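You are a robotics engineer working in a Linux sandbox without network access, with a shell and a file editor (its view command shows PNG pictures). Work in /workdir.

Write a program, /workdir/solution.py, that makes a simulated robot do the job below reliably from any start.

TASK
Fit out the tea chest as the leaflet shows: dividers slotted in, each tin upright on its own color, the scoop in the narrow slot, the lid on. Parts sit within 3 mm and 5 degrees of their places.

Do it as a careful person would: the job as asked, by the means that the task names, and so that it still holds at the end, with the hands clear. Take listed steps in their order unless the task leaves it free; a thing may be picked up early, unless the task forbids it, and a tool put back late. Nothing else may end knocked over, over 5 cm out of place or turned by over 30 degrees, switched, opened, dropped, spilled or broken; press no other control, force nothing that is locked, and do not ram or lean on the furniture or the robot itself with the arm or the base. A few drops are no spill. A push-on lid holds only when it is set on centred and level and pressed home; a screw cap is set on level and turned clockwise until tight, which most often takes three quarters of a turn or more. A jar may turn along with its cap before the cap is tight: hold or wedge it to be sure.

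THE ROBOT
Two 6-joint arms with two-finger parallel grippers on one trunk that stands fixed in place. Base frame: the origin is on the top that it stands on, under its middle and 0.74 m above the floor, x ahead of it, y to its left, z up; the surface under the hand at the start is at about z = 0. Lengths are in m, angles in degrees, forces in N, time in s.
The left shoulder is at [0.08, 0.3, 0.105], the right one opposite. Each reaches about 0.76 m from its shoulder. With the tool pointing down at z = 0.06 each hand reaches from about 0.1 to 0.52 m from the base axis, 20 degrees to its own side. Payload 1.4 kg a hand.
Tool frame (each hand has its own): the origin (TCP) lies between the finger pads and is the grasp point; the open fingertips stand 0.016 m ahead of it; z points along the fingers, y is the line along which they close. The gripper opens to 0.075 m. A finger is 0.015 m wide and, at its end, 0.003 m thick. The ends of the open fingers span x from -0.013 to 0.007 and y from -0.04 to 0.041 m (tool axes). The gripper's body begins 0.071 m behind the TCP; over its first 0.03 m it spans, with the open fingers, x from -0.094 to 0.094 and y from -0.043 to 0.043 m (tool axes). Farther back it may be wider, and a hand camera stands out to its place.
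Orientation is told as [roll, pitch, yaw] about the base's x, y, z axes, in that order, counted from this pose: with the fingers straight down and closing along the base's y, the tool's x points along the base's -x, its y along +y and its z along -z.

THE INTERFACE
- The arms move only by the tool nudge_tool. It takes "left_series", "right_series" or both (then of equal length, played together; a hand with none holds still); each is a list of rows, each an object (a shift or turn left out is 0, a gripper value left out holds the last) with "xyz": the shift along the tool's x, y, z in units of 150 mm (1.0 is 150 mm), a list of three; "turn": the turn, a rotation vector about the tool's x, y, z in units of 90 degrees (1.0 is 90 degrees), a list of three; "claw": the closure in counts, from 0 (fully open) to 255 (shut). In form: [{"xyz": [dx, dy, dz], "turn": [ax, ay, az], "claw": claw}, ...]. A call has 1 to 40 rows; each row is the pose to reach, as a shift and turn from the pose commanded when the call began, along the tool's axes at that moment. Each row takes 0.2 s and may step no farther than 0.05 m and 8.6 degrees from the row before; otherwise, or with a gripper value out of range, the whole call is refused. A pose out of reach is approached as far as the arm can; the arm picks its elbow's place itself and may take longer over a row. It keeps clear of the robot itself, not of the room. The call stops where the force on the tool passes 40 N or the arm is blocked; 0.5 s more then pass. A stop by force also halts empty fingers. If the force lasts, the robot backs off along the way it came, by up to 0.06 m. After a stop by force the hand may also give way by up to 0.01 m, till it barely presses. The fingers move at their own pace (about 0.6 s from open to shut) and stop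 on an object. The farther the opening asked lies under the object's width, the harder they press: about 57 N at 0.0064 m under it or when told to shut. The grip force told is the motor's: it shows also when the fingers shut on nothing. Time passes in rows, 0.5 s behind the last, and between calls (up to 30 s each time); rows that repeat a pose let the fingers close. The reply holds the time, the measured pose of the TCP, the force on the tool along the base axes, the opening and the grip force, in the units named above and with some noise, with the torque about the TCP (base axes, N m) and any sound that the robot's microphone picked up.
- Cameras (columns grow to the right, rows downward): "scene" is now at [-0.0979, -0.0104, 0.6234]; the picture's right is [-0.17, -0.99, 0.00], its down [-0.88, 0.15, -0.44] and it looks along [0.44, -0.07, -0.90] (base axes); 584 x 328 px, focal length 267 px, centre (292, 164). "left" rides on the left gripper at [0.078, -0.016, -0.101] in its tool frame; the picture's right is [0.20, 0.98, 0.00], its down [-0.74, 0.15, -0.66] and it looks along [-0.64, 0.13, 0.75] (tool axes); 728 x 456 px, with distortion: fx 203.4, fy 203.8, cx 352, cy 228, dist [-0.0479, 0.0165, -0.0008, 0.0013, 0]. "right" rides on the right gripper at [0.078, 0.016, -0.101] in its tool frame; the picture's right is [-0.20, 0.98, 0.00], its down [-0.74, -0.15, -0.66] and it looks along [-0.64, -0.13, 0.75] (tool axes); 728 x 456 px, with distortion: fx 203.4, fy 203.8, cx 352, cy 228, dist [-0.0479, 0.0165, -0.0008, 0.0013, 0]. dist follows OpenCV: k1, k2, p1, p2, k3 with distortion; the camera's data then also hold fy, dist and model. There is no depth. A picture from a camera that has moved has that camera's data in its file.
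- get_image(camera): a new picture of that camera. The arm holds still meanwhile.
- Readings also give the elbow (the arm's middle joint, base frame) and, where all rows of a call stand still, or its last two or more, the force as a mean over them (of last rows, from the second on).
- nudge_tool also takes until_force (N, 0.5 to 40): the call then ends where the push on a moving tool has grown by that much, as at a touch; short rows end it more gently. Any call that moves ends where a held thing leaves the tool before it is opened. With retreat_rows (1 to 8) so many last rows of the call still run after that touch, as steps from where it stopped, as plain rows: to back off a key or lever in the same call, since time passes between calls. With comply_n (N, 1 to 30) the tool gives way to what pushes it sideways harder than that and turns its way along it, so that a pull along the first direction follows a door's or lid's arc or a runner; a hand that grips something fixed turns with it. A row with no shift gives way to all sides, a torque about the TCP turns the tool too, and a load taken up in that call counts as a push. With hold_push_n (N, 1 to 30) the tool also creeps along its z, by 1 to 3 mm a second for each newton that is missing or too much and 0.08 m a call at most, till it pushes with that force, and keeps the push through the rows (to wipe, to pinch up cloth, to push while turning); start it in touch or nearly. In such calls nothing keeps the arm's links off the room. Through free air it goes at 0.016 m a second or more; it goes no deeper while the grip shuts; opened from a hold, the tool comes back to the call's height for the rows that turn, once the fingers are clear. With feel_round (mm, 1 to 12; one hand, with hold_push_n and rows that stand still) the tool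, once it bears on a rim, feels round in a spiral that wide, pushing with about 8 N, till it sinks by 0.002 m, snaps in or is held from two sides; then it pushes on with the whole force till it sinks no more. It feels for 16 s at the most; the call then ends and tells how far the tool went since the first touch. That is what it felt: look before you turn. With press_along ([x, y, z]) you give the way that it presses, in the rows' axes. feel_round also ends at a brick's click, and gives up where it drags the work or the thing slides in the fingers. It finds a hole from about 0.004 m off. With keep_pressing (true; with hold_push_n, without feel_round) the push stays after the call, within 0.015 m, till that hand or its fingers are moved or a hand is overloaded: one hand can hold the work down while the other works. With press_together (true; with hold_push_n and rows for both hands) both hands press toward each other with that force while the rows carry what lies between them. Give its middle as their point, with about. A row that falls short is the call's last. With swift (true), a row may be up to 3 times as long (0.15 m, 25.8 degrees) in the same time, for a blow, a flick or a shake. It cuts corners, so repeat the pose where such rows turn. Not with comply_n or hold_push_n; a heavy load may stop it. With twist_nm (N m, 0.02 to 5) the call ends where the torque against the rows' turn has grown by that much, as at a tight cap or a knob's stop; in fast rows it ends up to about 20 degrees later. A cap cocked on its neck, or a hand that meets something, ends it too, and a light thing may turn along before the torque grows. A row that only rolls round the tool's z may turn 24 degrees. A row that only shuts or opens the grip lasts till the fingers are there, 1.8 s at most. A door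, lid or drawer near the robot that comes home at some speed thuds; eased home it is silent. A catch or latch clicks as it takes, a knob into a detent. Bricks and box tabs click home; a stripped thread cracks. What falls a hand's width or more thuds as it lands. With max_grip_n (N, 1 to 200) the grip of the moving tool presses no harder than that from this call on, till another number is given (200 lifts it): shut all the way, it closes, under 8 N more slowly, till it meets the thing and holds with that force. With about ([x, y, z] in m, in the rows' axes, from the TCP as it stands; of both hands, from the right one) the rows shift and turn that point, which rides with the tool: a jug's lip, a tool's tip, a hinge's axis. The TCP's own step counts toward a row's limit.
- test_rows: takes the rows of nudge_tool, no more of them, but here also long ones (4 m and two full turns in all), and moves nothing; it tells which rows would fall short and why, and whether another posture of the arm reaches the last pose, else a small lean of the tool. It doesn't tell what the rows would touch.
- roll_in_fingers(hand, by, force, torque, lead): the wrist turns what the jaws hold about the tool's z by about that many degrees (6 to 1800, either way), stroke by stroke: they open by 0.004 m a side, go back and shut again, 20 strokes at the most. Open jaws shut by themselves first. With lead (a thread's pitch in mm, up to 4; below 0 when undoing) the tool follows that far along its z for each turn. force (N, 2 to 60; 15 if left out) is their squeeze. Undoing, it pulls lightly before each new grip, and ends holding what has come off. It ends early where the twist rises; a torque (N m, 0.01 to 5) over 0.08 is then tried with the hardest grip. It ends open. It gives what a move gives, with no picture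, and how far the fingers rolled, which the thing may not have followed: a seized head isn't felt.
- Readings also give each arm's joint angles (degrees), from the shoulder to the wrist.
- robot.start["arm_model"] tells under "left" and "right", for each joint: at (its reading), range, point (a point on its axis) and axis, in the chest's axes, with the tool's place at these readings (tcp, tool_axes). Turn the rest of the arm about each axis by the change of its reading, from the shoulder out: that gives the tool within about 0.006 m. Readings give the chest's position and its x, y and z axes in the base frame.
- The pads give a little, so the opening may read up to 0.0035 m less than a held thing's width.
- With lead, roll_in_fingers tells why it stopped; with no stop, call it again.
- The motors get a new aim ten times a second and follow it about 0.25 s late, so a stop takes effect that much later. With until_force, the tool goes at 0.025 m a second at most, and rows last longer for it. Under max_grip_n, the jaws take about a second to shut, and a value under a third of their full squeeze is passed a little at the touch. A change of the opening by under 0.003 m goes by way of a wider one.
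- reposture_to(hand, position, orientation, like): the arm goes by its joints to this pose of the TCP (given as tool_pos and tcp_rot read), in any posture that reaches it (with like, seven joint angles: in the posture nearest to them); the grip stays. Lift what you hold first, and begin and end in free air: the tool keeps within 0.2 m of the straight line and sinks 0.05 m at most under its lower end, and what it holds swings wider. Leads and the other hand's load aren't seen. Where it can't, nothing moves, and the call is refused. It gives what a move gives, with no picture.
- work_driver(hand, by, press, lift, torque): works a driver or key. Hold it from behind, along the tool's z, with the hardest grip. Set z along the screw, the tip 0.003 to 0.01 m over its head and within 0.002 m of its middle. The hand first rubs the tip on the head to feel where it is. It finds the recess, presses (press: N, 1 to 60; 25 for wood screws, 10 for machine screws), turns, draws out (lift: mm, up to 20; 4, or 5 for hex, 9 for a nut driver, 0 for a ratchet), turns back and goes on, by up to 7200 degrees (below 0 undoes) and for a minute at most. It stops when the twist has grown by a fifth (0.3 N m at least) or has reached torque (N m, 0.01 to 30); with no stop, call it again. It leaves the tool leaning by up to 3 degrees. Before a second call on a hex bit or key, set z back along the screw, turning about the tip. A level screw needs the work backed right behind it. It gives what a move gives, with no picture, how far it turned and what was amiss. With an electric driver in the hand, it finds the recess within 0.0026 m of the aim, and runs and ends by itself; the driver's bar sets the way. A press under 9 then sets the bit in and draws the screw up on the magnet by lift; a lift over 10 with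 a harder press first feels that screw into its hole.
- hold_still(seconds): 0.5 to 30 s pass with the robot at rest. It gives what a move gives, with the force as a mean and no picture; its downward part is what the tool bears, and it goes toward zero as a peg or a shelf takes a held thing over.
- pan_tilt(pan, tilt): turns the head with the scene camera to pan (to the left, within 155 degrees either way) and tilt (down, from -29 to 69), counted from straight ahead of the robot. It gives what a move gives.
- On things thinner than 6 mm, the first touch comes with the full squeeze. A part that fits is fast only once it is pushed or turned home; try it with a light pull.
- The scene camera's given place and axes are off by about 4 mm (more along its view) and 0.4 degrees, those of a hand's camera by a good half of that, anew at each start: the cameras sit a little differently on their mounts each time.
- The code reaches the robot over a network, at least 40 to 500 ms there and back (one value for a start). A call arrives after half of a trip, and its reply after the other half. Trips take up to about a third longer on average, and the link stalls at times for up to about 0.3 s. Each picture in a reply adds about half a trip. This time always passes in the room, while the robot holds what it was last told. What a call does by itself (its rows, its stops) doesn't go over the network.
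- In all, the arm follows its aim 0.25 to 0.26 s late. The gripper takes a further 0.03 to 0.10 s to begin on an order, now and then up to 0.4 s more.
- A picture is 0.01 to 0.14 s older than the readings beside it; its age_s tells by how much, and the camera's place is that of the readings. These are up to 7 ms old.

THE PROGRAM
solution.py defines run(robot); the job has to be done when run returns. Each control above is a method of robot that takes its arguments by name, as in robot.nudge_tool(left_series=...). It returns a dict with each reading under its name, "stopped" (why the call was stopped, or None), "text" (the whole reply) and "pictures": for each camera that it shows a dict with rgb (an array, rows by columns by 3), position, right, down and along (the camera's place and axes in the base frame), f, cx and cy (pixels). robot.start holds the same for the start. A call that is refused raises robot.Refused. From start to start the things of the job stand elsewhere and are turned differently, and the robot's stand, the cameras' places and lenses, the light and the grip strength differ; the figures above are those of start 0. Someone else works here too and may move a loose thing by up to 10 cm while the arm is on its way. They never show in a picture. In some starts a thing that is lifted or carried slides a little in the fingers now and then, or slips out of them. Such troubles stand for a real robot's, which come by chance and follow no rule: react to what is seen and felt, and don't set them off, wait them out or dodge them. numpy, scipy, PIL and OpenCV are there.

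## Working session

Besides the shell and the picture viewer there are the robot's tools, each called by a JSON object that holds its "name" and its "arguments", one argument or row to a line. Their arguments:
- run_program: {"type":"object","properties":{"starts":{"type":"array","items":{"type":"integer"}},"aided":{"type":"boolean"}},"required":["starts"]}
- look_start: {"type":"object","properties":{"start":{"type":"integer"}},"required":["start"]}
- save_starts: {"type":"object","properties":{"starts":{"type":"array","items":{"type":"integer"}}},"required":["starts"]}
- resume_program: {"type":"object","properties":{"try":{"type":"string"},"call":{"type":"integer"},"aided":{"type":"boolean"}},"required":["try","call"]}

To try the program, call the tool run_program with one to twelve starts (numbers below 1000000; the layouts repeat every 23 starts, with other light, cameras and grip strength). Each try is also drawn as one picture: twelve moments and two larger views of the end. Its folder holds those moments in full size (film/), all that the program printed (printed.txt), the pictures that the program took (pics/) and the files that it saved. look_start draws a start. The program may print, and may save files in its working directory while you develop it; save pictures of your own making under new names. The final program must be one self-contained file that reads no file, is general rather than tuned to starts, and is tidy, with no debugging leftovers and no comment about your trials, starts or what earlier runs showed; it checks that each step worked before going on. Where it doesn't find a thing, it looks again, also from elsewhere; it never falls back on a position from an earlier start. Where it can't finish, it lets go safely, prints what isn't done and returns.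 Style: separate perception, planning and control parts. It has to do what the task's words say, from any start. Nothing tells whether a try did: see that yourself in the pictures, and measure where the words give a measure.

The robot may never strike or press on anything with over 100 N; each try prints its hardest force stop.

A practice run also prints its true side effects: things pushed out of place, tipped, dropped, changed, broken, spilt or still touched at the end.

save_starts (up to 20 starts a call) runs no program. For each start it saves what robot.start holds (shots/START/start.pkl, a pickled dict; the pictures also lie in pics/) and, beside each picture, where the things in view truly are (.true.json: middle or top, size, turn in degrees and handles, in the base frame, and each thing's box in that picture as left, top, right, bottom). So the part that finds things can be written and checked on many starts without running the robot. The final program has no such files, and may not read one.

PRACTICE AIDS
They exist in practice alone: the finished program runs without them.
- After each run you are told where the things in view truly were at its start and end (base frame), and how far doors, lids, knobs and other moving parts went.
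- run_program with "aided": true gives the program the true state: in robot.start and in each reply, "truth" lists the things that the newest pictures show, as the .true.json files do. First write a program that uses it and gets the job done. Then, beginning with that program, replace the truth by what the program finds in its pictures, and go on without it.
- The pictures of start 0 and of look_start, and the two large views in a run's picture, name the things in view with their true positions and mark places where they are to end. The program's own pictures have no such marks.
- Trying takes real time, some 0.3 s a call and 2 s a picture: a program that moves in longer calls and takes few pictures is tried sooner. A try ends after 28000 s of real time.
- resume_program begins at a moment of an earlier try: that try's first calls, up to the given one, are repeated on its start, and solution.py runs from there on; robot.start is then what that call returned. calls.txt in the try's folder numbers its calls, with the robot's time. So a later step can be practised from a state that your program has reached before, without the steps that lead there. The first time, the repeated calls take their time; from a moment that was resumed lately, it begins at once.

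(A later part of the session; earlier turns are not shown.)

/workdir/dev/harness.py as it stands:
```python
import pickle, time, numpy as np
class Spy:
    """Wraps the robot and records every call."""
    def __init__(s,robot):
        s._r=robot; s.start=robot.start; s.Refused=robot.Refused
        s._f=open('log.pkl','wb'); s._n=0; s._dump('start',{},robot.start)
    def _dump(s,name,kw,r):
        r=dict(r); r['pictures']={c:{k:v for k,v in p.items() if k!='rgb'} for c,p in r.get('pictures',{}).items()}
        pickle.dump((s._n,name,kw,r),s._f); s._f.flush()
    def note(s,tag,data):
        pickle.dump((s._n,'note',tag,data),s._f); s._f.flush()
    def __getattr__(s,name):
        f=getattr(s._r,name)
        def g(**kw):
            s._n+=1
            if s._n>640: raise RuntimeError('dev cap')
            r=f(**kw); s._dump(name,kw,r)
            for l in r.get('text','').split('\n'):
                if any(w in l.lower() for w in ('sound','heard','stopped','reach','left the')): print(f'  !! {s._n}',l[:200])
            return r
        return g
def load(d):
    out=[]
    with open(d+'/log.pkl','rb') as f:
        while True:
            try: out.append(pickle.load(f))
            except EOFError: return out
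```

```bash
cd /workdir/dev; cat t83.py; echo ------; cat t84.py; echo -----; cat exp_drop.py; cat lib.py
```

```text
from t82 import *
SK=np.vstack([circle(TIN_RADIUS,z,24) for z in (0.002,0.015,0.03,0.045,0.058)])
def feats(eyes,v,p,f,seen):
    T=f.pose@LYING; eye=carry(inverse(T),v.pose[:3,3]); ch=eyes.workplace.chest
    def sample(pts,nrm,name):
        vis=((eye-pts)*nrm).sum(1)/np.linalg.norm(eye-pts,axis=1)>0.25
        W=carry(T,pts[vis]); W=W[v.shows(W)]; b=inverse(seen); W=W[~hidden_by(ch.walls,carry(b,W),carry(b,v.pose[:3,3]))]
        u=np.rint(v.pixels(W)).astype(int); return v.likeness(name)[u[:,1],u[:,0]] if name else v.relative[u[:,1],u[:,0]]
    side=lambda zs:(np.vstack([circle(TIN_RADIUS,z,24) for z in zs]),np.vstack([circle(1,0,24) for z in zs]))
    face=lambda rs,z,s:(np.vstack([circle(r,z,12) for r in rs]),np.tile(s*Z,(12*len(rs),1)))
    col=np.r_[sample(*side([0.008,0.041]),p.colour),sample(*face([0.019],0.06,1),p.colour)]
    st=np.r_[sample(*side([0.049,0.055]),p.colour),sample(*face([0.008,0.017],0,-1),p.colour)]
    lab=sample(*face([0.003],0.06,1),'bright'); mid=np.r_[sample(*side([0.018,0.03]),p.colour)]
    obs=[(seen@inverse(ch.pose)@o.pose if o is ch or o in ch.contents else o.pose,o.blocks) for o in eyes.workplace.others(p) if not o.astray]
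    body=np.vstack([circle(r,z,16) for r in (TIN_RADIUS,0.0185,0.0135) for z in np.linspace(TIN_RADIUS-r,TIN_HEIGHT-TIN_RADIUS+r,7)])
    W=carry(T,body); d=np.minimum(distance_to(obs,W),W[:,2]).reshape(3,-1).min(1)
    m=lambda a:a.mean() if len(a) else np.nan
    return [f.support,f.points,m(col),len(col),m(st),len(st),m(lab),m(mid),*d]
def one(i):
    c=cases[i]; eyes,arm,v,p=setup(c); ch=eyes.workplace.chest
    try: seen=eyes.locate(arm,v,ch); cs=1
    except Lost: seen=ch.pose; cs=0
    t0=time.time(); S=[(s,fr@st) for st in p.stances for s,fr in scan(v,p.pattern_at(st),around(p.pose,0.16),0.003,p.yaws,6,None,[(l.pose,l.blocks) for l in eyes.workplace.leaflets])]
    S.sort(key=lambda s:-s[0]); out=[]
    for k,(s,g) in enumerate(S):
        f=fit_shape(v,p.shape,g,ANYHOW,(10,6,4,2.5,1.5,1.5),walls=(seen,ch.walls))
        d,a=judge(c,p,f.pose); good=np.linalg.norm(d)<0.016 and abs(a)<12
        out.append((good,k,s,*feats(eyes,v,p,f,seen),f.pose))
    u=carry(np.eye(4),np.array([c[3]['centre']])); 
    return i,cs,bool(v.shows(u)[0]),out,time.time()-t0
if __name__=='__main__':
    R=Pool(2).map(one,[i for i,c in enumerate(cases) if c[2]!='lid']); pickle.dump(R,open('/tmp/C.pkl','wb'))
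    print('chest',sum(r[1] for r in R),'shown',sum(r[2] for r in R),'recall',sum(any(o[0] for o in r[3]) for r in R),'of',len(R),np.mean([r[4] for r in R]))
    for K in (5,10,20,40): print(K,sum(any(o[0] for o in r[3][:K]) for r in R))
    print([(r[0],int(r[2])) for r in R if not any(o[0] for o in r[3])])
------
from t82 import *
R=pickle.load(open('/tmp/C.pkl','rb'))
names='good k s sup n col ncol st nst lab mid d0 d1 d2'.split()
G=[];B=[]
for i,cs,sh,out,_ in R:
    g=[o for o in out if o[0]]; b=[o for o in out if not o[0] and np.linalg.norm(judge(cases[i],None,o[-1])[0])>0.03]
    if g: G.append((i,max(g,key=lambda o:o[4]*o[3]**2)))
    if b: B.append((i,max(b,key=lambda o:o[4]*o[3]**2)))
for nm,A in (('good',G),('bad',B)):
  for blk in (0,1):
    a=np.array([o[1:-1] for i,o in A if (cases[i][2]=='black tin')==blk],float); a[:,-3:]*=1000
    print(nm,'black' if blk else 'colour',len(a))
    for q in (3,10,50,90,97): print('  ',q,' '.join(f'{n}={x:.2f}' for n,x in zip(names[1:],np.nanpercentile(a,q,axis=0))))
-----
"""practice only: opens the fingers in mid-carry, to try the recovery"""
from lib import *
import lib
def inject(job,spy,kinds,seed,times=1):
    rng=np.random.default_rng(seed); done={}; state={'carry':False}
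    plain=spy.nudge_tool
    def nudge_tool(**kw):
        a=next(a for a in job.arms.values() if a.name+'_series' in kw); rows=kw[a.name+'_series']
        if isinstance(a.part,kinds) and done.get(a.part.name,0)<times and len(rows)>12 and state['carry']:
            done[a.part.name]=done.get(a.part.name,0)+1
            k=int(rng.integers(3,max(4,min(12,len(rows)-9)))); n=len(rows); rows=[dict(r) for r in rows[:k+4]]
            rows[k]['claw']=int(255*(1-(a.part.width+0.008)/0.075)); rows[k+3]['claw']=255
            r=plain(**{a.name+'_series':rows}); r['stopped']='injected drop'
            print('  INJECT',a.part.name,'row',k,'of',n,r[a.name+'_tool_pos']); return r
        return plain(**kw)
    spy.nudge_tool=nudge_tool
    f0=Arm.follow
    def follow(self,*a,**k):
        state['carry']=True
        try: return f0(self,*a,**k)
        finally: state['carry']=False
    Arm.follow=follow
def seed_of(robot): return int(abs(robot.start['left_tool_pos'][0]*1e6+robot.start['right_joint angles'][3]*10))
def tins(robot):
    job=Job(robot); w=job.workplace
    inject(job,robot,(Tin,),seed_of(robot))
    job.find([job.chest,w.lid,w.rest,*w.tins,w.scoop])
    for t in w.tins:
        print('==',t.name)
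        try: job.fit_in(t)
        except Setback as e: print('Stopped',e); job.withdraw()
    job.withdraw()
def whole(robot):
    """the whole job, with one tin dropped and the first survey for the lid made wrong"""
    job=Job(robot); w=job.workplace; rng=np.random.default_rng(seed_of(robot))
    victim=w.tins[int(rng.integers(6))]
    class Kind(type):
        def __instancecheck__(c,x): return x is victim
    inject(job,robot,Kind('K',(),{}),seed_of(robot))
    a=rng.uniform(0,2*np.pi); bias=(0.008*np.cos(a),0.008*np.sin(a),rng.normal()*2)
    s0=Eyes.survey; done=[]
    def survey(self,arm,view):
        s0(self,arm,view)
        if not done: done.append(1); arm.survey=arm.survey[0],arm.survey[1]@upright(*bias[:2],0,bias[2]*DEG); print('  INJECT bias',np.round(bias,3))
    Eyes.survey=survey
    job.run()

def inject_near(job,spy,victims,rng,reach=(0.0,0.125)):
    """opens the fingers where the carried victim passes over or by the chest"""
    state={'carry':False}; plain=spy.nudge_tool
    def nudge_tool(**kw):
        a=next(a for a in job.arms.values() if a.name+'_series' in kw); rows=kw[a.name+'_series']
        if a.part in victims and len(rows)>10 and state['carry']:
            T=a.nominal.tool(a.aim); P=carry(T,0.15*np.array([r['xyz'] for r in rows])); L=carry(inverse(job.chest.pose),P)
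            lo,hi=(0.05,0.2) if isinstance(a.part,Lid) else reach
            d=np.abs(L[:,:2]).max(1); ok=np.flatnonzero((d>=lo)&(d<hi)&(np.arange(len(rows))<len(rows)-5)&(np.arange(len(rows))>1))
            if len(ok):
                victims.remove(a.part); k=int(rng.choice(ok)); n=len(rows); rows=[dict(r) for r in rows[:k+4]]
                rows[k]['claw']=int(255*(1-(a.part.width+0.008)/0.075)); rows[k+3]['claw']=255
                r=plain(**{a.name+'_series':rows}); r['stopped']='injected drop'
                print('  INJECT',a.part.name,'row',k,'of',n,L[k]); return r
        return plain(**kw)
    spy.nudge_tool=nudge_tool
    f0=Arm.follow
    def follow(self,*a,**k):
        state['carry']=True
        try: return f0(self,*a,**k)
        finally: state['carry']=False
    Arm.follow=follow
def collect(robot):
    job=Job(robot); w=job.workplace; rng=np.random.default_rng(seed_of(robot)); victims=[]
    inject_near(job,robot,victims,rng)
    job.find([job.chest,w.lid,w.rest,*w.tins,w.scoop])
    order=list(w.tins); k=int(rng.integers(0,4))
    if rng.random()<0.6: order.insert(k+int(rng.integers(0,2)),order.pop(3))
    for p in w.dividers+order[:k]: print('==',p.name); job.fit_in(p)
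    for p in order[k:k+3]+[w.lid]:
        print('==',p.name); victims.append(p)
        try:
            for _ in range(6):
                if isinstance(p,Lid) and any(a.part is p for a in job.arms.values()):
                    a=next(a for a in job.arms.values() if a.part is p); tool=job.planner.seat_options(a.side,p,inverse(a.held)[None])[0].tool
                    job.travel(a,a.linkage.raised(a.linkage.posture(tool),0.07)); break
                if isinstance(p,Lid):
                    leg=job.planner.next_leg(p); a=job.arms[leg.side]; g=inverse(p.pose)@leg.start; job.approach(a,p,g); job.pick(a,p,g)
                elif job.advance(p): break
        except Setback as e:
            print('  SETBACK',e); job.recover(False)
        q=p.fallen or p
        if not q.astray: continue
        for i in range(4):
            try:
                q.refuted=[q.pose]*(i*2); side,tool=job.planner.lookout(q); a=job.arms[side]
                job.travel(a,a.linkage.posture(shifted(tool,0.02*Z)) if a.linkage.leeway(a.linkage.posture(shifted(tool,0.02*Z)))>3*DEG and i==3 else a.linkage.posture(tool),0.06)
                v=job.eyes.hand_view(a); print('  LOOK',v.name,q.name)
            except Setback as e: print('  SETBACK',e); job.recover(False)
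        q.refuted=[]
        # a rough obstacle for what follows
        for t in robot_truth(robot):
            if t['name']==p.name.replace(' tin',' tea tin'): q.pose=q.measured=upright(*t['centre'][:2],max(0,t['centre'][2]-0.0235))
    for a in job.arms.values(): job.park(a)
    v=job.eyes.scene_view(0); print('  SCENE',v.name)
def robot_truth(spy): return load('.')[-1][3].get('truth') or []
"""dev: load the src parts as one module namespace"""
import glob, sys, types, pickle, json
sys.path.insert(0,'/workdir/dev')
def source(): return ''.join(l for f in sorted(glob.glob('/workdir/src/*.py')) for l in open(f) if '#DBG' not in l)
_ns={}
for _f in sorted(glob.glob('/workdir/src/*.py')): exec(compile(open(_f).read(),_f,'exec'),globals())
from harness import load
from pf import pic_file, names, run_dir
np.set_printoptions(precision=3,suppress=True,linewidth=200)
def read_pose(r,h): return pose(Rotation.from_euler('xyz',r[h+'_tcp_rot'],degrees=True).as_matrix()@TOOL_DOWN,r[h+'_tool_pos'])
def true_pose(t): return upright(t['centre'][0],t['centre'][1],t['foot_top_z'][0],t['yaw']*DEG)
def run_views(d):
    L=load(d); fs=[f for f in sorted(glob.glob(d+'/pics/*.png'),key=lambda f:int(f.split('/')[-1].split('_')[0])) if not f.split('/')[-1].startswith('000_')]
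    out=[]; last=None; i=0
    for n,name,kw,r in L:
        if name=='note': continue
        if 'left_tool_pos' in r: last=r
        if name=='get_image':
            c=kw['camera']; p=dict(r['pictures'][c]); p['rgb']=cv2.imread(fs[i])[:,:,::-1].copy(); v=View(p); v.name=fs[i].split('/')[-1][:-4]; v.cam=c; v.state=last; v.truth=r.get('truth'); v.pic=p; v.n=n
            if c!='scene': v.tool=read_pose(last,c); v.block_hand(v.tool,last[c+'_width'])
            out.append(v); i+=1
    return out
def overlay(v,items,scale=2,crop=None,blocked=None,gamma=1.0):
    im=(255*(v.pic['rgb'][:,:,::-1]/255.)**gamma).astype(np.uint8); im=cv2.resize(im,None,fx=scale,fy=scale,interpolation=cv2.INTER_CUBIC)
    b=v.blocked if blocked is None else blocked
    cs,_=cv2.findContours(cv2.resize(b,im.shape[1::-1],interpolation=cv2.INTER_NEAREST),cv2.RETR_LIST,cv2.CHAIN_APPROX_SIMPLE); cv2.drawContours(im,cs,-1,(255,128,0),1)
    allp=[]
    for shape,T in items:
        e=shape.edges[~hidden_by(shape.solids,shape.edges[:,:3],carry(inverse(T),v.pose[:3,3]))]; e=np.vstack([e,lump_outlines(v,shape,T)]); e=e[v.shows(carry(T,e[:,:3]),b)]
        if not len(e): continue
        f,n,c=match_edges(v,e,T,1.5); u=v.pixels(carry(T,e[:,:3])); r=((u-f)*n).sum(1); allp.append(u)
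        for p,x,k in zip(u,r,c):
            x0,y0=((p+0.5)*scale-0.5).round().astype(int); cv2.circle(im,(int(x0),int(y0)),1+(scale>3),(0,255,0) if abs(x)<0.7 and k>0.03 else (0,0,255),-1)
    if crop and allp:
        u=np.vstack(allp); c=(u.min(0)+u.max(0))/2; x0=int(np.clip(c[0]-crop[0]/2,0,v.size[0]-crop[0])*scale); y0=int(np.clip(c[1]-crop[1]/2,0,v.size[1]-crop[1])*scale); im=im[y0:y0+int(crop[1]*scale),x0:x0+int(crop[0]*scale)]
    elif crop: im=im[:int(crop[1]*scale),:int(crop[0]*scale)]
    im=im[::-1,::-1].copy() if v.cam!='scene' else im.copy()
    cv2.putText(im,v.name,(4,14),0,0.5,(0,255,255)); return im
def tile(ims,cols,out):
    ims=list(ims)
    while len(ims)%cols: ims.append(np.zeros_like(ims[0]))
    cv2.imwrite(out,np.vstack([np.hstack(ims[i:i+cols]) for i in range(0,len(ims),cols)]))
def shot(i,c):
    s=pickle.load(open(f'/workdir/shots/{i}/start.pkl','rb')); v=View(s['pictures'][c]); v.pic=s['pictures'][c]; v.cam=c; v.name=f'{i}{c}'; v.state=s
    v.truth=json.load(open(f'/workdir/shots/{i}/pics/000_{c}.true.json'))['things']
    if c!='scene': v.tool=read_pose(s,c)
    return v
def multi(v,shape,guess,spread,n=12,seed=0,**kw):
    rng=np.random.default_rng(seed); best=None
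    for k in range(n):
        f=fit_shape(v,shape,guess,spread,start=rng.normal(size=6)*np.array(spread)*0.6*(k>0),**kw)
        if best is None or f.points>best.points: best=f
    return best
def all_things(i):
    out=[]
    for c in ('scene','left','right'):
        for t in json.load(open(f'/workdir/shots/{i}/pics/000_{c}.true.json'))['things']:
            if not any(u['name']==t['name'] and u['centre']==t['centre'] for u in out): out.append(t)
    return out
def fill_truth(w,things):
    names={'tea chest':w.chest,'tea scoop':w.scoop,'tea chest lid':w.lid}
    for t in w.tins: names[t.name.replace(' tin',' tea tin')]=t
    for t in things:
        if t['name'] in names: names[t['name']].move_to(true_pose(t))
        if t['name']=='long divider': w.rest.move_to(true_pose(t)@inverse(upright(0,REST_PITCH,REST_TOP)))
        if t['name']=='leaflet' and abs(t['centre'][1])<0.4 and not w.leaflets: w.leaflets=[Leaflet()]; w.leaflets[0].pose=upright(t['centre'][0]-0.0965,t['centre'][1])

def replay(run,n):
    """eyes, arm, view as they were when hand picture n was taken"""
    d=run_dir(run)
    eyes,side,p=pickle.load(open(f'{d}/ov/{n:03d}.pkl','rb')); arm=eyes.arms[side]
    p['rgb']=cv2.imread(pic_file(run,n))[:,:,::-1].copy()
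    for a,b in zip(eyes.workplace.parts,Workplace().parts):
        for k,x in b.__dict__.items():
            if k not in('pose','contents','measured','refuted'): setattr(a,k,x)
    for a in eyes.arms.values():
        c=a.calibration
        for L in (c.nominal,c.linkage):
            for k,x in Linkage(a.side).__dict__.items(): L.__dict__.setdefault(k,x)
        if len(c.state)==9:
            k=[0,1,2,3,4,5,12,13,14]; st=np.zeros(15); st[k]=c.state; D=Calibration(a.side).doubt; D[np.ix_(k,k)]=c.doubt; c.state,c.doubt=st,D
    w=eyes.workplace
    for a in (w.chest,w.rest,*w.parts): a.__dict__.setdefault('measured',None)
    v=View(p); v.pic=p; v.cam=arm.name; v.name=f'{run}:{n}'; v.items=[]; v.pose=arm.tool@eyes.mounts[side]; v.block_hand(arm.tool,arm.width)
    return eyes,arm,v
```

```bash
cd /workdir/src; cat 3_planning.py
```

```text
# ======================================================================================
# Planning
# ======================================================================================

CLEAR_HEIGHT = 0.077      # over all loose things, wherever they stand
RELEASE = 0.004       # the fingers open by this much to let go in the chest
AWKWARD = 2.0      # the cost of a move from which a better one is sought
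# Of ways round obstacles: how much higher, arched by how many degrees, and how much farther out.
DETOURS = [(0, 0, 0), (0.025, 0, 0), (0.05, 0, 0), (0.05, 8, 0), (0.08, 0, 0), (0.08, 10, 0), (0.12, 10, 0),
           (0.12, 22, 0), (0.16, 30, 0), (0.005, 0, 0.035), (0.035, 0, 0.04), (0.01, 0, 0.07), (0.05, 0, 0.09)]

Leg = namedtuple("Leg", "side start end")
Grasp = namedtuple("Grasp", "cost tool")


class Linkage:
    """Kinematics of the left (side 1) or right (side -1) arm.  Its joints are the swing, the
    shoulder, the elbow, and the wrist's pitch, yaw and roll; arrays hold one posture a row."""

    UPPER, FORE, CRANK, LINK = 0.264, 0.25224, 13.76 * DEG, 0.074
    TIP = np.array([0.044, 0, 0.1664])

    def __init__(self, side):
        self.side = side
        self.base = np.array([0.06, 0.3 * side, 0.105])
        self.limits = np.radians([[-135, -80, 28, -88, -88, -118], [135, 110, 165, 88, 88, 118]])
        self.parked = self.aloft(128 * DEG * side)
        self.barred = []      # postures beyond which the robot wouldn't go

    @staticmethod
    def aloft(swing):
        """A posture in which the arm can swing over everything on the table."""
        return np.r_[swing, np.radians([24, 54, 72, 0, 0])]

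    def skeleton(self, joints):
        """The places of shoulder, elbow, wrist and the hand's root."""
        swing, shoulder, elbow, pitch = joints.T[:4, :, None]
        out = np.cos(swing) * X + np.sin(swing) * Y
        places = [self.base + 0.02 * out]
        for length, angle in ((self.UPPER, shoulder), (self.FORE, shoulder + elbow - self.CRANK),
                              (self.LINK, shoulder + elbow + pitch)):
            places.append(places[-1] + length * (np.sin(angle) * out + np.cos(angle) * Z))
        return places

    def tools(self, joints):
        wrist = np.column_stack([joints[:, 1:4].sum(1), joints[:, 4:]])
        rotation = (Rotation.from_euler("z", joints[:, :1]) * Rotation.from_euler("YXZ", wrist)).as_matrix()
        tools = np.tile(np.eye(4), (len(joints), 1, 1))
        tools[:, :3, :3] = rotation
        tools[:, :3, 3] = self.skeleton(joints)[3] + rotation @ self.TIP
        return tools

    def postures(self, tools):
        root = tools[:, :3, 3] - tools[:, :3, :3] @ self.TIP - self.base
        swing = np.arctan2(root[:, 1], root[:, 0])
        wrist = turn(-swing[:, None] * Z) @ tools[:, :3, :3]
        slope = np.arctan2(wrist[:, 0, 2], wrist[:, 2, 2]) % (2 * np.pi)
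        out = np.hypot(root[:, 0], root[:, 1]) - 0.02 - self.LINK * np.sin(slope)
        up = root[:, 2] - self.LINK * np.cos(slope)
        bend = np.arccos(np.clip((out ** 2 + up ** 2 - self.UPPER ** 2 - self.FORE ** 2)
                                 / (2 * self.UPPER * self.FORE), -1, 1))
        shoulder = np.arctan2(out, up) - np.arctan2(self.FORE * np.sin(bend),
                                                    self.UPPER + self.FORE * np.cos(bend))
        elbow = bend + self.CRANK
        return np.column_stack([swing, shoulder, elbow, slope - shoulder - elbow,
                                -np.arcsin(np.clip(wrist[:, 1, 2], -1, 1)),
                                np.arctan2(wrist[:, 1, 0], wrist[:, 1, 1])])

    def tool(self, joints):
        return self.tools(joints[None])[0]

    def posture(self, tool):
        return self.postures(tool[None])[0]

    def bodies(self, joints, opening):
        """The corner points of convex bodies that enclose the arm."""
        places = [self.base - 0.06 * Z] + [place[0] for place in self.skeleton(joints[None])]
        ball = np.vstack([circle(0.044, 0, 8), circle(0.03, 0.034, 6), circle(0.03, -0.034, 6)])
        hand = finger_pieces(opening) + [corners(solid) for solid in (HAND_BODY, HAND_MOTOR, HAND_CAMERA)]
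        return ([np.vstack([a + ball, b + ball]) for a, b in zip(places, places[1:])]
                + [carry(self.tool(joints), points) for points in hand])

    def leeway(self, joints):
        """How far the joints stay from the ends of their ranges."""
        return np.minimum(joints - self.limits[0], self.limits[1] - joints).min(-1)

    def raised(self, joints, height, outward=0.0):
        """The posture with the tool that much higher and farther out, pitched outward if it has to be."""
        axis = np.sin(joints[0]) * X - np.cos(joints[0]) * Y
        tools = np.tile(shifted(self.tool(joints), height * Z + outward * np.cross(Z, axis)), (20, 1, 1))
        tools[:, :3, :3] = turn(np.arange(20)[:, None] * 3 * DEG * axis) @ tools[:, :3, :3]
        options = self.postures(tools)
        fine = self.leeway(options) > min(5 * DEG, self.leeway(joints) - DEG)
        return options[fine.argmax()] if fine.any() else joints - [0, height / 0.5, 0, 0, 0, 0]


def distance_to(obstacles, points):
    """How far points are from the nearest block (up to 0.1).  An obstacle is a pose with blocks."""
    flat = points.reshape(-1, 3)
    result = np.full(len(flat), 0.1)
    for frame, blocks in obstacles:
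        local = carry(inverse(frame), flat)
        near = np.flatnonzero(((local > (blocks[:, :3] - blocks[:, 3:6]).min(0) - 0.07)
                               & (local < (blocks[:, :3] + blocks[:, 3:6]).max(0) + 0.07)).all(1))
        excess = np.abs(local[near, None] - blocks[:, :3]) - blocks[:, 3:6]
        flank = excess[..., :2] + blocks[:, 6:]
        flank = np.linalg.norm(np.maximum(flank, 0), axis=-1) + np.minimum(flank.max(-1), 0) - blocks[:, 6]
        gap = np.hypot(np.maximum(flank, 0), np.maximum(excess[..., 2], 0))
        gap += np.minimum(np.maximum(flank, excess[..., 2]), 0)
        result[near] = np.minimum(result[near], gap.min(1))
    return result.reshape(points.shape[:-1])


def spread_over(tools, points):
    """Points of the tool frame at each of several tool poses."""
    return points @ tools[:, :3, :3].transpose(0, 2, 1) + tools[:, None, :3, 3]


def distance_to_line(start, end, points):
    """For each row, how near its points come to the line between its two ends."""
    way, points = (end - start)[:, None], points - start[:, None]
    shares = np.clip((points * way).sum(2) / (way * way).sum(2), 0, 1)
    return np.linalg.norm(points - shares[..., None] * way, axis=2).min(1)


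def clearances(linkage, joints, opening, obstacles, load=None):
    """For each posture, the free room round the fingers and round the rest of the arm.  A load
    (points in the tool frame) counts with the fingers."""
    tools, obstacles = linkage.tools(joints), obstacles + TRUNK
    shoulder, elbow, wrist, root = linkage.skeleton(joints)
    fingers, body = spread_over(tools, finger_points(opening)), spread_over(tools, HAND_POINTS)
    forearm = np.stack([*np.linspace(elbow, wrist, 9), root], 1)
    rooms = [distance_to(obstacles, body).min(1), body[..., 2].min(1) - 0.02, 0.03 + 20 * fingers[..., 2].min(1),
             distance_to(obstacles, forearm).min(1) - ARM_RADIUS,
             distance_to_line(shoulder, elbow, body) - ARM_RADIUS,
             3 * (distance_to_line(shoulder, elbow, fingers) - KEEP_OFF),
             3 * distance_to(KEEP_OUT, np.hstack([fingers, body])).min(1)]
    if load is not None:
        fingers = np.hstack([fingers, spread_over(tools, load)])
    return distance_to(obstacles, fingers).min(1), np.min(rooms, 0)


def grasp_options(linkage, frame, turns, grips, openings, rise, obstacles):
    """For each grip with its opening, the cheapest way to hold a part at a pose and to come and go from above.
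    The part looks the same after each of the turns.  A way that can't be taken costs infinity."""
    tools = np.array([frame @ upright(yaw=yaw) for yaw in turns])[:, None] @ grips
    low = tools.reshape(-1, 4, 4)
    high = low.copy()
    high[:, 2, 3] += rise
    joints = linkage.postures(np.vstack([low, high])).reshape(2, -1, 6)
    leeway = linkage.leeway(joints).min(0)
    cost = np.full(len(low), np.inf)
    fine = np.flatnonzero(leeway > 2.5 * DEG)
    if len(fine):
        openings = np.tile(np.tile(openings, len(turns))[fine], 2)
        fingers, body = (room.reshape(2, -1).min(0) for room in
                         clearances(linkage, joints[:, fine].reshape(-1, 6), openings, obstacles))
        cost[fine] = np.where((fingers < -0.0015) | (body < 0.003), np.inf,
                              4 * ramp(leeway[fine], 11 * DEG, 2.5 * DEG) ** 2
                              + 6 * ramp(fingers, 0.008, 0) ** 2 + 5 * ramp(body, 0.03, 0) ** 2
                              + 0.1 * joints[0, fine, 5] ** 2 + 0.5 * joints[0, fine, 4] ** 2
                              + ramp(joints[0, fine, 2], 60 * DEG, 30 * DEG))
    for posture in linkage.barred:
        cost += 4 * ramp(np.abs(joints - posture).max(2).min(0), 14 * DEG, 4 * DEG)
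    cost = cost.reshape(len(turns), len(grips))
    return [Grasp(cost[best, i], tools[best, i]) for i, best in enumerate(cost.argmin(0))]


def thinned(items, count):
    return items[::max(1, len(items) // count)]


class Planner:
    """Chooses arms, grips and paths among the things of a workplace."""

    def __init__(self, workplace, linkages, is_bare):
        self.workplace, self.linkages, self.is_bare = workplace, linkages, is_bare

    def is_hemmed_in(self, part):
        return part in self.workplace.chest.contents and isinstance(part, (Tin, Scoop))

    def opening(self, part, grip):
        """How wide the fingers come to a part where it now stands."""
        return part.width_at(grip) + (RELEASE if self.is_hemmed_in(part) else part.margin)

    def table_options(self, side, part, frame, grips, turns=None):
        """The ways to take a part from, or set it down at, a place."""
        return grasp_options(self.linkages[side], frame, turns or part.turns, grips,
                             [self.opening(part, grip) for grip in grips], part.rise, self.workplace.obstacles(part))

    def seat_options(self, side, part, grips):
        """The ways to set a part into its place in the chest.  A hand that leans far has a poor view,
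        and a divider needs leeway to be slanted."""
        linkage, rise = self.linkages[side], part.depth + 0.012
        options = grasp_options(linkage, self.workplace.chest.pose @ part.seat, part.turns, grips,
                                [part.width + RELEASE] * len(grips), rise, self.workplace.obstacles(part))
        costs, tools = map(np.array, zip(*options))
        costs += 6 * ramp(-np.arcsin(tools[:, 2, 0]), 16 * DEG, 36 * DEG)
        if isinstance(part, Divider):
            slanted = upright(z=rise) @ tools @ pose(turn(0.01 / part.half_length * Y))
            costs += 2.5 * ramp(linkage.leeway(linkage.postures(slanted)), 16 * DEG, 0)
        return [Grasp(*option) for option in zip(costs, tools)]

    def righting_options(self, side, fallen, grips):
        """The ways to stand a fallen tin up on the table."""
        options = [self.table_options(side, fallen.tin, spot, inverse(LYING) @ grips)
                   for spot in thinned(self.free_spots(fallen.tin), 15)]
        return [min(column, key=lambda option: option.cost) for column in zip(*options)]

    def free_spots(self, part, left_end=0.2):
        """Places where a part can be set down, the roomiest first."""
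        obstacles, spots = self.workplace.obstacles(part) + TRUNK, []
        for x, y, _ in grid(np.arange(0.12, 0.47, 0.04), np.arange(-0.42, left_end, 0.04), [0]):
            for yaw in [0] if isinstance(part, Tin) else np.radians(range(0, 360 // len(part.turns), 30)):
                outline = part.outline(upright(x, y, 0, yaw))
                room = distance_to(obstacles, outline).min()
                if room > 0.02 and self.is_bare(outline * [1, 1, 0]):
                    spots.append((min(room, 0.05) - 0.03 * np.hypot(x - 0.28, y), upright(x, y, 0, yaw)))
        return [spot for _, spot in sorted(spots, key=lambda entry: -entry[0])]

    @staticmethod
    def best_leg(costs, starts, ends):
        """The least cost of a move between two sets of options, with its arm and both tool poses."""
        cost, side, i = min((starts[side][i].cost + ends[side][i].cost + costs[i], side, i)
                            for side in starts for i in range(len(costs)))
        return cost, side, starts[side][i].tool, ends[side][i].tool

    def next_leg(self, part, holder=None, held=None):
        """The next move of a part, which the arm on one side may already hold: to the chest (its
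        end is then None), or first to a tool pose over the table, to be taken anew from there."""
        finish = self.righting_options if isinstance(part, FallenTin) else self.seat_options
        if holder is None:
            grips, costs = part.grips, part.grip_costs
            starts = {side: self.table_options(side, part, part.pose, grips) for side in self.linkages}
        else:
            grips, costs, starts = inverse(held)[None], [0], {holder: [Grasp(0, None)]}
        ends = {side: finish(side, part, part.grips) for side in self.linkages}
        least, side, start, _ = self.best_leg(costs, starts,
                                              ends if holder is None else {holder: finish(holder, part, grips)})
        leg = Leg(side, start, None)
        floor = min(option.cost for options in ends.values() for option in options) + part.relay_cost
        if least > floor + (AWKWARD if holder is None else 2 * AWKWARD):
            for spot in thinned(self.free_spots(part), 60):
                first, side, start, end = self.best_leg(costs, starts, {
                    side: self.table_options(side, part, spot, grips) for side in starts})
                if first + floor < least:
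                    here = {side: self.table_options(side, part, spot, part.grips) for side in self.linkages}
                    cost = first + self.best_leg(part.grip_costs, here, ends)[0] + part.relay_cost
                    if cost < least:
                        least, leg = cost, Leg(side, start, end)
                    if least < floor + AWKWARD:
                        break
        print("  plan", part.name, leg.side, "relay" if leg.end is not None else "", round(least, 2))  #DBG
        if not np.isfinite(least):
            if holder is not None:
                raise BadGrip(f"the {part.name} can't be brought to its place in this grip")
            raise Lost(part if np.isfinite(floor) else self.workplace.chest, "is out of reach")
        return leg

    def lookout(self, part):
        """An arm and a tool pose from which to look down on a part; others after each look in vain."""
        grips = np.array([upright(-0.025, 0, 0.1) @ pose(turn(tilt * DEG * Y) @ np.diag([1.0, -1, -1]))
                          for tilt in (0, 20)])
        options = [(cost + 2 * i, side, tool) for side, linkage in self.linkages.items() for yaw in Tin.turns[::3]
                   for i, (cost, tool) in enumerate(grasp_options(linkage, stood_up(part.pose, 0), [yaw], grips,
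                                                                  [0.06] * 2, 0.05, self.workplace.obstacles(part)))
                   if np.isfinite(cost)]
        if not options:
            raise Lost(part, "is out of reach")
        _, side, tool = sorted(options, key=lambda option: option[0])[len(part.refuted) % len(options)]
        return side, shifted(tool, 0.05 * Z)

    def resting_place(self, side, part, held):
        """A tool pose at which a held part can be left on the table."""
        spots = self.free_spots(part, max(0.2, self.workplace.left_end - 0.05))
        best = min((self.table_options(side, part, spot, inverse(held)[None])[0] for spot in spots),
                   key=lambda option: option.cost, default=Grasp(np.inf, None))
        if not np.isfinite(best.cost):
            raise Setback(f"there is no room to set the {part.name} down")
        return best.tool

    def is_clear(self, side, joints, opening, load=None, skip=None):
        linkage = self.linkages[side]
        room = clearances(linkage, joints[None], opening, self.workplace.obstacles(skip), load)
        return linkage.leeway(joints) > 2 * DEG and np.min(room) > 0.012

    def detours(self, linkage, start, goal):
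        """Chains of postures from start to goal, each with its cost: ever higher, more arched or farther
        from the arm's foot, with the swing keeping pace with the other joints, leading them or trailing them."""
        for height, arch, outward in DETOURS:
            a, b = (linkage.raised(end, height, outward * (end[1] < 0)) if height else end for end in (start, goal))
            for swings in ((0.25, 0.75), (0.9, 1.0), (0.0, 0.1))[:3 if height > 0.03 else 1]:
                between = a + np.column_stack([swings, np.outer([0.25, 0.75], np.ones(5))]) * (b - a)
                between[:, 1] -= arch * DEG
                yield 0.01 * (height + outward) + 0.0001 * arch, [start, a, *between, b, goal]

    def path(self, side, start, goal, opening, load=None, skip=None):
        """Postures that lead from start to goal, no higher than it takes to stay clear."""
        linkage, obstacles = self.linkages[side], self.workplace.obstacles(skip)
        if linkage.leeway(goal) < -2 * DEG:
            raise Setback("a place is out of the arm's reach")
        low = np.vstack([finger_points(opening)[:16], HAND_POINTS, np.zeros((0, 3)) if load is None else load])
        options = []
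        tried = []  #DBG
        for cost, chain in self.detours(linkage, start, goal):
            joints = paced(linkage, chain, 0.012)
            tools = linkage.tools(joints)
            room = np.minimum(*clearances(linkage, joints, opening, obstacles, load))
            heights = spread_over(tools, low)[..., 2].min(1)
            wanted_room, wanted_height = 0.022, CLEAR_HEIGHT
            for end in (0, -1):
                way = tools[:, :3, 3] - tools[end, :3, 3]
                wanted_room = np.minimum(wanted_room, room[end] - 0.002 + 0.3 * np.linalg.norm(way, axis=1))
                wanted_height = np.minimum(wanted_height, heights[end] - 0.008 + 2 * np.hypot(*way.T[:2]))
            lack = max(0, (wanted_room - room).max(), 0.2 * (wanted_height - heights).max())
            lack += linkage.leeway(joints).min() < 0 or joints[:, 1].min() < min(-35 * DEG, start[1], goal[1])
            options.append((lack + cost, joints))
            tried.append(round(lack * 1000))  #DBG
            if not lack:
                break
        print("  path merit", tried, np.degrees(start).round(), np.degrees(goal).round()) if lack else None  #DBG
        return min(options, key=lambda option: option[0])[1]


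def paced(linkage, postures, stride):
    """Postures along a chain of postures, a stride apart or less, that start and end gently."""
    postures = np.asarray(postures)
    marks = np.linspace(0, len(postures) - 1, max(80, 4 * len(postures)))
    dense = np.column_stack([np.interp(marks, np.arange(len(postures)), joint) for joint in postures.T])
    travel = np.linalg.norm(np.diff(linkage.tools(dense)[:, :3, 3], axis=0), axis=1) / stride
    change = np.diff(dense, axis=0)
    turning = np.abs(np.column_stack([change[:, 0], change[:, 1:4].sum(1), change[:, 4:]])).sum(1) / (8 * DEG)
    effort = np.r_[0, np.cumsum(np.max([travel, turning, np.abs(change).max(1) / (8 * DEG)], 0) + 1e-9)]
    steps = np.r_[0, 0.5, np.ones(max(0, int(np.ceil(effort[-1] - 1)))), 0.5]
    shares = np.cumsum(steps) / steps.sum()
    return np.column_stack([np.interp(shares * effort[-1], effort, joint) for joint in dense.T])
```

```bash
cd /workdir/src; cat 4_control.py
```

```text
# ======================================================================================
# Control
# ======================================================================================


class Setback(Exception):
    """A step didn't go as it should."""


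class Lost(Setback):
    """A thing isn't where it was thought to be."""

    def __init__(self, thing, trouble="isn't where it was"):
        super().__init__(f"the {thing.name} {trouble}")
        self.thing = thing


class BadGrip(Setback):
    """The part in the hand had better be taken anew."""


class Arm:
    """Moves one arm.  Its aim runs ahead of its readings by a lag, which friction causes."""

    FRICTION = np.radians([0.1, 0.25, 0.2, 0.33, 0.42, 0.46])
    SLACK = np.radians([0.9, 1.2, 1.0, 1.6, 1.6, 2.2])
    STIFFNESS = np.array([80, 80, 80, 12, 10, 10])
    OPEN = 0.075

    def __init__(self, robot, side):
        self.robot, self.side, self.name = robot, side, "left" if side > 0 else "right"
        self.calibration = Calibration(side)
        self.nominal, self.linkage = self.calibration.nominal, self.calibration.linkage
        self.lag, self.heading = np.zeros(6), np.ones(6)
        self.part = self.held = None      # what it holds, and that part's pose in the tool frame
        self.survey = None      # readings, and the chest's pose in the tool frame at them
        self.note(robot.start)
        self.aim, self.aim_known = self.reading, False

    @property
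    def joints(self):
        return self.calibration.joints(self.reading)

    @property
    def intended(self):
        """The pose that the present aim stands for."""
        return self.linkage.tool(self.calibration.joints(self.aim - self.lag))

    @property
    def tool(self):
        return self.linkage.tool(self.joints)

    @property
    def surveyed_chest(self):
        """Near the posture of the survey, this is exact with respect to the hand."""
        reading, in_tool = self.survey
        return self.linkage.tool(self.calibration.joints(reading)) @ in_tool

    @property
    def load(self):
        """Points on what it holds, in the tool frame."""
        return None if self.part is None else self.part.outline(self.held)

    @property
    def is_empty(self):
        return self.part is None or self.width < self.part.width - 0.004

    def note(self, reply):
        rotation = Rotation.from_euler("xyz", reply[self.name + "_tcp_rot"], degrees=True).as_matrix()
        self.reading = self.nominal.posture(pose(rotation @ TOOL_DOWN, reply[self.name + "_tool_pos"]))
        self.width = reply[self.name + "_width"]

    def regain_aim(self):
        """Steps count from the arm's aim.  At first and after a stop, that is set in absolute terms."""
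        if self.aim_known:
            return
        joints = self.nominal.raised(self.reading, 0.01)
        tool = self.nominal.tool(joints)
        angles = Rotation.from_matrix(tool[:3, :3] @ TOOL_DOWN).as_euler("xyz", degrees=True)
        try:
            self.note(self.robot.reposture_to(hand=self.name, position=tool[:3, 3].tolist(),
                                              orientation=angles.tolist()))
            self.aim = joints
        except self.robot.Refused:
            self.aim = self.reading
        self.aim_known, self.lag = True, self.heading * self.FRICTION

    def send(self, aims, opening=None, **options):
        """Runs through aims for the joints, one a row."""
        if self.nominal.leeway(np.array(aims)).min() < -4 * DEG:
            self.linkage.barred.append(self.joints)
            raise BadGrip(f"a place is out of the {self.name} arm's reach")
        for first in range(0, len(aims), 40):
            chunk = np.clip(aims[first:first + 40], self.nominal.limits[0] + DEG, self.nominal.limits[1] - DEG)
            print("   CLIPPED", np.degrees(np.abs(chunk - aims[first:first + 40]).max(0)).round(1)) if np.abs(chunk - aims[first:first + 40]).max() > 0.5 * DEG else None  #DBG
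            steps = inverse(self.nominal.tool(self.aim)) @ self.nominal.tools(chunk)
            rows = [{"xyz": (step[:3, 3] / 0.15).tolist(), "turn": (turn_of(step) / (90 * DEG)).tolist()}
                    for step in steps]
            if opening is not None:
                rows[0]["claw"] = int(np.clip(round(255 * (1 - opening / self.OPEN)), 0, 255))
            try:
                reply = self.robot.nudge_tool(**{self.name + "_series": rows}, **options)
            except self.robot.Refused as refusal:
                raise Setback(f"a move of the {self.name} arm was refused: {refusal}") from refusal
            self.note(reply)
            self.aim = chunk[-1]
            if reply["stopped"] or "out of reach" in reply["text"]:
                self.aim, self.aim_known, self.lag = self.reading, False, np.zeros(6)
                if not reply["stopped"]:
                    self.linkage.barred.append(self.joints)
                if "until_force" not in options or not reply["stopped"]:
                    raise Setback(f"the {self.name} arm was stopped: {reply['stopped'] or 'out of reach'}")
                print("   touch:", reply["stopped"])  #DBG
                break
        if self.part is not None and self.is_empty:
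            raise Setback(f"the {self.part.name} slipped out")

    def aim_for(self, joints):
        return self.calibration.reading(joints) + self.lag

    def set_fingers(self, opening):
        self.send([self.aim] * 2, opening)

    def head(self, heading):
        """Shifts the lag of the joints that turn back, to help them over their friction."""
        self.lag = self.lag + (heading - self.heading) * self.FRICTION
        self.heading = heading

    def follow(self, path, opening=None):
        """Goes along postures in free air, and closes in on the last."""
        self.lag = self.heading * self.FRICTION
        self.close_in(self.linkage.tool(path[-1]), path[1:-1], opening, 0.75)

    def close_in(self, goal, lead=(), opening=None, learning=0.4):
        """Comes down to a pose with each joint from the same side as before, so that friction
        and play leave the same error each time, and that error is allowed for."""
        self.regain_aim()
        joints = self.linkage.posture(goal)
        rise = self.linkage.raised(joints, 0.008) - joints
        self.head(np.where([0, 1, 1, 1, 0, 0] * rise > 0, -1, 1))
        aim, back = self.aim_for(joints), -self.heading * np.maximum(np.abs(rise), self.SLACK)
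        rows = paced(self.linkage, [self.aim, *[self.aim_for(row) + back for row in lead], aim + back],
                     0.03 if self.part else 0.042)[1:]
        self.send([*rows, *[aim + share * back for share in (1, 0.5, 0.2, 0, 0, 0)]], opening)
        self.lag = self.lag + learning * (self.aim - self.reading - self.lag)

    def glide(self, *goals, stride=0.008, **options):
        """Goes straight from pose to pose."""
        aims = []
        for start, goal in zip((self.intended, *goals), goals):
            line = np.array([blend(start, goal, share) for share in np.linspace(0, 1, 9)])
            joints = paced(self.linkage, self.linkage.postures(line), stride)
            for before, after in zip(joints, joints[1:]):
                self.head(np.where(np.abs(after - before) > 0.04 * DEG, np.sign(after - before), self.heading))
                aims.append(self.aim_for(after))
        self.send(aims + aims[-1:], **options)

    def weave(self, goals, pushes, point):
        """Runs through poses that go to and fro, which frees the joints of their lag.  At each, a
        point of the tool also pushes with a force on whatever holds it back."""
        self.lag, self.heading = np.zeros(6), np.zeros(6)
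        aims = []
        for joints, push in zip(self.linkage.postures(np.array(goals)), pushes):
            places = spread_over(self.linkage.tools(joints + 1e-4 * np.eye(7, 6)), point[None])[:, 0]
            aims.append(self.aim_for(joints) + (places[:6] - places[6]) @ push / 1e-4 / self.STIFFNESS)
        self.send(aims)

    def rise(self, height):
        """Goes straight up, as far as the wrist lets it."""
        self.glide(self.linkage.tool(self.linkage.raised(self.joints, height)))


class Fitting:
    """Steers the part in a hand into its seat, by that hand's camera.  Heights count from the seat."""

    ATTEMPTS, HOVER = 5, 0.0012
    FIRST_STEP, SLACK = 0.008, 0.004      # how far it goes in at first, and by how much it may seem to fall short

    def __init__(self, arm, eyes, chest, seat):
        self.arm, self.eyes, self.chest, self.seat, self.part = arm, eyes, chest, seat, arm.part
        self.seen = chest.pose
        outline = self.part.outline(upright())
        self.foot = outline[outline[:, 2] < 0.001]

    def check_grip(self):
        view = self.eyes.hand_view(self.arm)
        if not self.eyes.locate_held(self.arm, view):
            raise BadGrip(f"the {self.part.name} can't be seen in the fingers")
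        return view

    def look(self):
        self.seen = self.eyes.locate(self.arm, self.check_grip(), self.chest)

    def glance(self):
        """Looks while the part is in the chest.  What is hidden then is taken to be as it was."""
        view = self.eyes.hand_view(self.arm)
        self.eyes.locate_held(self.arm, view)
        try:
            self.seen = self.eyes.locate(self.arm, view, self.chest, NEARBY)
        except Lost:
            self.seen = self.chest.pose
            print("   blind")  #DBG

    def report(self, tag, height):  #DBG
        e = inverse(self.seen @ shifted(self.seat, height * Z)) @ self.arm.tool @ self.arm.held  #DBG
        print("  ", tag, (e[:3, 3] * 1000).round(2), np.degrees(turn_of(e)).round(2), "top", round((self.errors()[:, 2].max() - height) * 1000, 1), "chest", (self.chest.pose[:2, 3] * 1000).round(1), round(yaw_of(self.chest.pose) / DEG, 1))  #DBG

    def goal(self, height):
        return self.seen @ shifted(self.seat, height * Z) @ inverse(self.arm.held)

    def offset(self):
        """The part's pose, counted from its seat."""
        return inverse(self.seen @ self.seat) @ self.arm.tool @ self.arm.held

    def errors(self):
        """How far the points of the part's foot are from their places, along the part's axes."""
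        return carry(self.offset(), self.foot) - self.foot

    def has_sunk(self, height):
        self.glance()
        self.report("sink %.0f" % (height * 1000), height)  #DBG
        return self.errors()[:, 2].max() < height + self.SLACK

    def line_up(self, goal):
        """Comes to a pose over the mouth; goal gives that pose by what was seen last."""
        for _ in range(5):
            self.arm.close_in(goal())
            self.look()
            self.report("line", self.part.depth + 0.006)  #DBG
            if stray(carry(self.arm.held, self.foot), self.arm.tool, goal()) < self.part.play:
                break

    def enter(self, attempt):
        self.line_up(lambda: self.goal(self.part.depth + 0.006))
        return self.sink(self.part.depth - self.FIRST_STEP, 0.002)

    def sink(self, height, stride=0.004):
        self.arm.glide(self.goal(height), stride=stride, until_force=20)
        return self.has_sunk(height)

    def go_down(self):
        """Lowers the part to just above the floor, and shifts it to the middle of its seat.  It is let
        go there, as a last move down would take it off the middle again."""
        if not self.sink(self.HOVER):
            return False
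        for _ in range(8):
            error = self.offset()[:3, 3] - self.HOVER * Z
            if np.linalg.norm(error[:2]) < 0.0012 and error[2] < 0.0012:
                break
            self.arm.glide(shifted(self.arm.intended, -0.7 * (self.seen @ self.seat)[:3, :3] @ error), stride=0.002)
            self.glance()
            self.report("centre", self.HOVER)  #DBG
        return True

    def lift_out(self):
        """Levels the part where it is, so that it can't jam, and draws it out."""
        self.arm.glide(self.goal(self.errors()[:, 2].max()), self.goal(self.part.depth + 0.016), stride=0.004)
        self.look()

    def insert(self):
        self.arm.close_in(self.goal(self.part.depth + 0.022))
        self.look()
        for attempt in range(self.ATTEMPTS):
            if self.enter(attempt) and self.go_down():
                return
            self.lift_out()
        raise BadGrip(f"the {self.part.name} doesn't go in")


class ScoopFitting(Fitting):
    """In the shade of the slot, the scoop's handle tells little of its slant."""

    FIRST_STEP, SLACK = 0.018, 0.011


class DividerFitting(Fitting):
    """The joints stick and slip by more than the play of a groove, so the grooves have to guide.
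    The near end dips into the chest and feels along the wall for its groove.  While it stays
    pressed in there, the far end comes down and wags till it drops into its own."""

    ATTEMPTS = 9
    DIP, LIFT, BACK, PUSH = 0.0075, 0.013, 0.007, 1.35
    WAGS = [(0.003, -0.0055, 0.009), (0.002, -0.0075, 0.009), (0.003, -0.006, 0.012)]      # from, to, how wide

    way = upright()      # turns the near end of the divider to its x axis

    def slanted(self, near, far, along=0.0, across=0.0, wag=0.0):
        """The tool's pose with the divider's ends at two heights over the rim."""
        half = self.part.half_length
        slant = turn(wag / (2 * half) * Z) @ turn(np.arcsin((far - near) / (2 * half)) * Y)
        return (self.seen @ self.seat @ self.way @ pose(slant, [half + along, across, self.part.depth + near])
                @ upright(-half) @ self.way @ inverse(self.arm.held))

    def poised(self):
        return self.slanted(0.006, 0.024, -self.BACK)

    def choose_ends(self, attempt):
        """The wrist yields best at the camera's side, so that end is mostly left to be the far one."""
        yaws = (np.pi, 0) if (self.arm.held[0, 0] > 0) == (attempt % 3 < 2) else (0, np.pi)
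        for yaw in yaws:
            self.way = upright(yaw=yaw)
            if self.arm.linkage.leeway(self.arm.linkage.posture(self.poised())) > 2 * DEG:
                print("   END", "REV" if (self.arm.held @ self.way)[0, 0] < 0 else "cam", round(self.arm.linkage.leeway(self.arm.linkage.posture(self.poised())) / DEG), "pitch", round(np.arcsin(self.arm.held[0, 2]) / DEG, 1))  #DBG
                return
        raise BadGrip(f"the {self.part.name} can't be slanted over the chest")

    def feel(self, stages, cycles):
        """Weaves through stages: a share of the time, the first three arguments of slanted, the
        amplitudes of the other two, and the push toward the near end.  Tells how far both ends
        then are from their places at the rim."""
        shares = np.linspace(0, 1, 41)[1:]
        steps = np.column_stack([np.interp(shares, np.array(stages)[:, 0], column)
                                 for column in np.array(stages).T[1:]])
        steps[:, 3:5] *= np.sin(2 * np.pi * cycles * shares)[:, None]
        ends = np.outer([1, -1], self.part.half_length * X)
        self.arm.weave([self.slanted(*step[:5]) for step in steps],
                       steps[:, 5:] * (self.seen @ self.seat @ self.way)[:3, 0],
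                       carry(self.arm.held @ self.way, ends[0]))
        self.glance()
        print("   ends", *((carry(self.way @ self.offset() @ self.way, ends) - ends - self.part.depth * Z) * 1000).round(1), "roll", round(turn_of(self.offset())[0] / DEG, 1), "chest", (self.chest.pose[:2, 3] * 1000).round(1))  #DBG
        return carry(self.way @ self.offset() @ self.way, ends) - ends - self.part.depth * Z

    @staticmethod
    def is_in(end):
        return end[2] < (-0.002 if abs(end[1]) < 0.0016 else -0.0035)

    def enter(self, attempt):
        dip, lift, back, push = -self.DIP, self.LIFT, -self.BACK, self.PUSH
        sweep = min(0.008 + 0.001 * attempt, 0.012)
        self.choose_ends(attempt)
        self.line_up(self.poised)
        near, far = self.feel([(0.0, 0.006, 0.024, back, 0, 0, 0), (0.15, dip, lift, back, 0, 0, 0),
                               (0.33, dip, lift, 0, 0.004, 0, 0.4 * push), (0.8, dip, lift, 0, sweep, 0, push),
                               (0.95, dip, lift, 0, 0, 0, push)], 4 * (-1) ** attempt)
        if abs(near[1]) > 0.002 or near[0] > 0.003 or near[2] > -0.003:
            return False
        dip, sag = dip + 0.7 * (dip - near[2]), 0.7 * (lift - far[2])
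        for high, low, wag in self.WAGS:
            near, far = self.feel([(0.0, dip, far[2] + sag, 0, 0, 0, push), (0.1, dip, high + sag, 0, 0, wag, push),
                                   (0.85, dip, low + sag, 0, 0, wag, push), (1.0, dip, low + sag, 0, 0, 0, push)],
                                  3 * (-1) ** attempt)
            if abs(near[1]) > 0.002 or self.is_in(far):
                break
        return self.is_in(near) and self.is_in(far)

    def go_down(self):
        if not (self.sink(0.012) and self.sink(0.002)):
            return False
        self.arm.glide(shifted(self.arm.intended, -(self.offset()[2, 3] + 0.001) * Z), stride=0.002)
        return True


class LidFitting(Fitting):
    """The lid hides the chest from the hand's camera, so it is set on by touch: one corner dips
    outside the chest's lip and is drawn against it, and then the lid is laid flat."""

    POISED = (0.02, 0.006, 4)      # height, shift toward that corner, and tilt in degrees
    STAGES = [(0.0095, 0.006, 4), (0.0095, -0.0055, 4.5), (0.002, -0.0055, 0), (-0.003, -0.002, 0)]

    def look(self):
        self.check_grip()
        self.seen = self.arm.surveyed_chest

    def dipped(self, corner, height, outward, tilt):
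        dip = pose(turn(tilt * DEG * np.cross(Z, corner)), self.seat[:3, 3] + height * Z + outward * corner)
        return self.seen @ dip @ pose(self.seat[:3, :3]) @ inverse(self.arm.held)

    def choose_corner(self):
        """Of the corners that the arm can dip with ease, each is tried in turn."""
        linkage, ways = self.arm.linkage, [turn(yaw * DEG * Z) @ X for yaw in (45, 225, 135, 315)]
        leeways = [linkage.leeway(linkage.posture(self.dipped(way, *self.POISED))) for way in ways]
        easy = [way for way, leeway in zip(ways, leeways) if leeway >= min(10 * DEG, max(leeways))]
        print("   corners", np.degrees(leeways).round())  #DBG
        return easy[self.part.tries % len(easy)]

    def insert(self):
        self.arm.close_in(self.goal(self.part.depth + 0.012))
        self.look()
        corner = self.choose_corner()
        for _ in range(2):
            self.arm.close_in(self.dipped(corner, *self.POISED))
        self.look()
        self.report("hover", 0.02)  #DBG
        if self.offset()[2, 3] > self.POISED[0] + 0.006:
            raise BadGrip("the lid doesn't go over the tins")
        for stage in self.STAGES:
            self.arm.glide(self.dipped(corner, *stage), stride=0.002)
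            self.report("stage", 0)  #DBG
```

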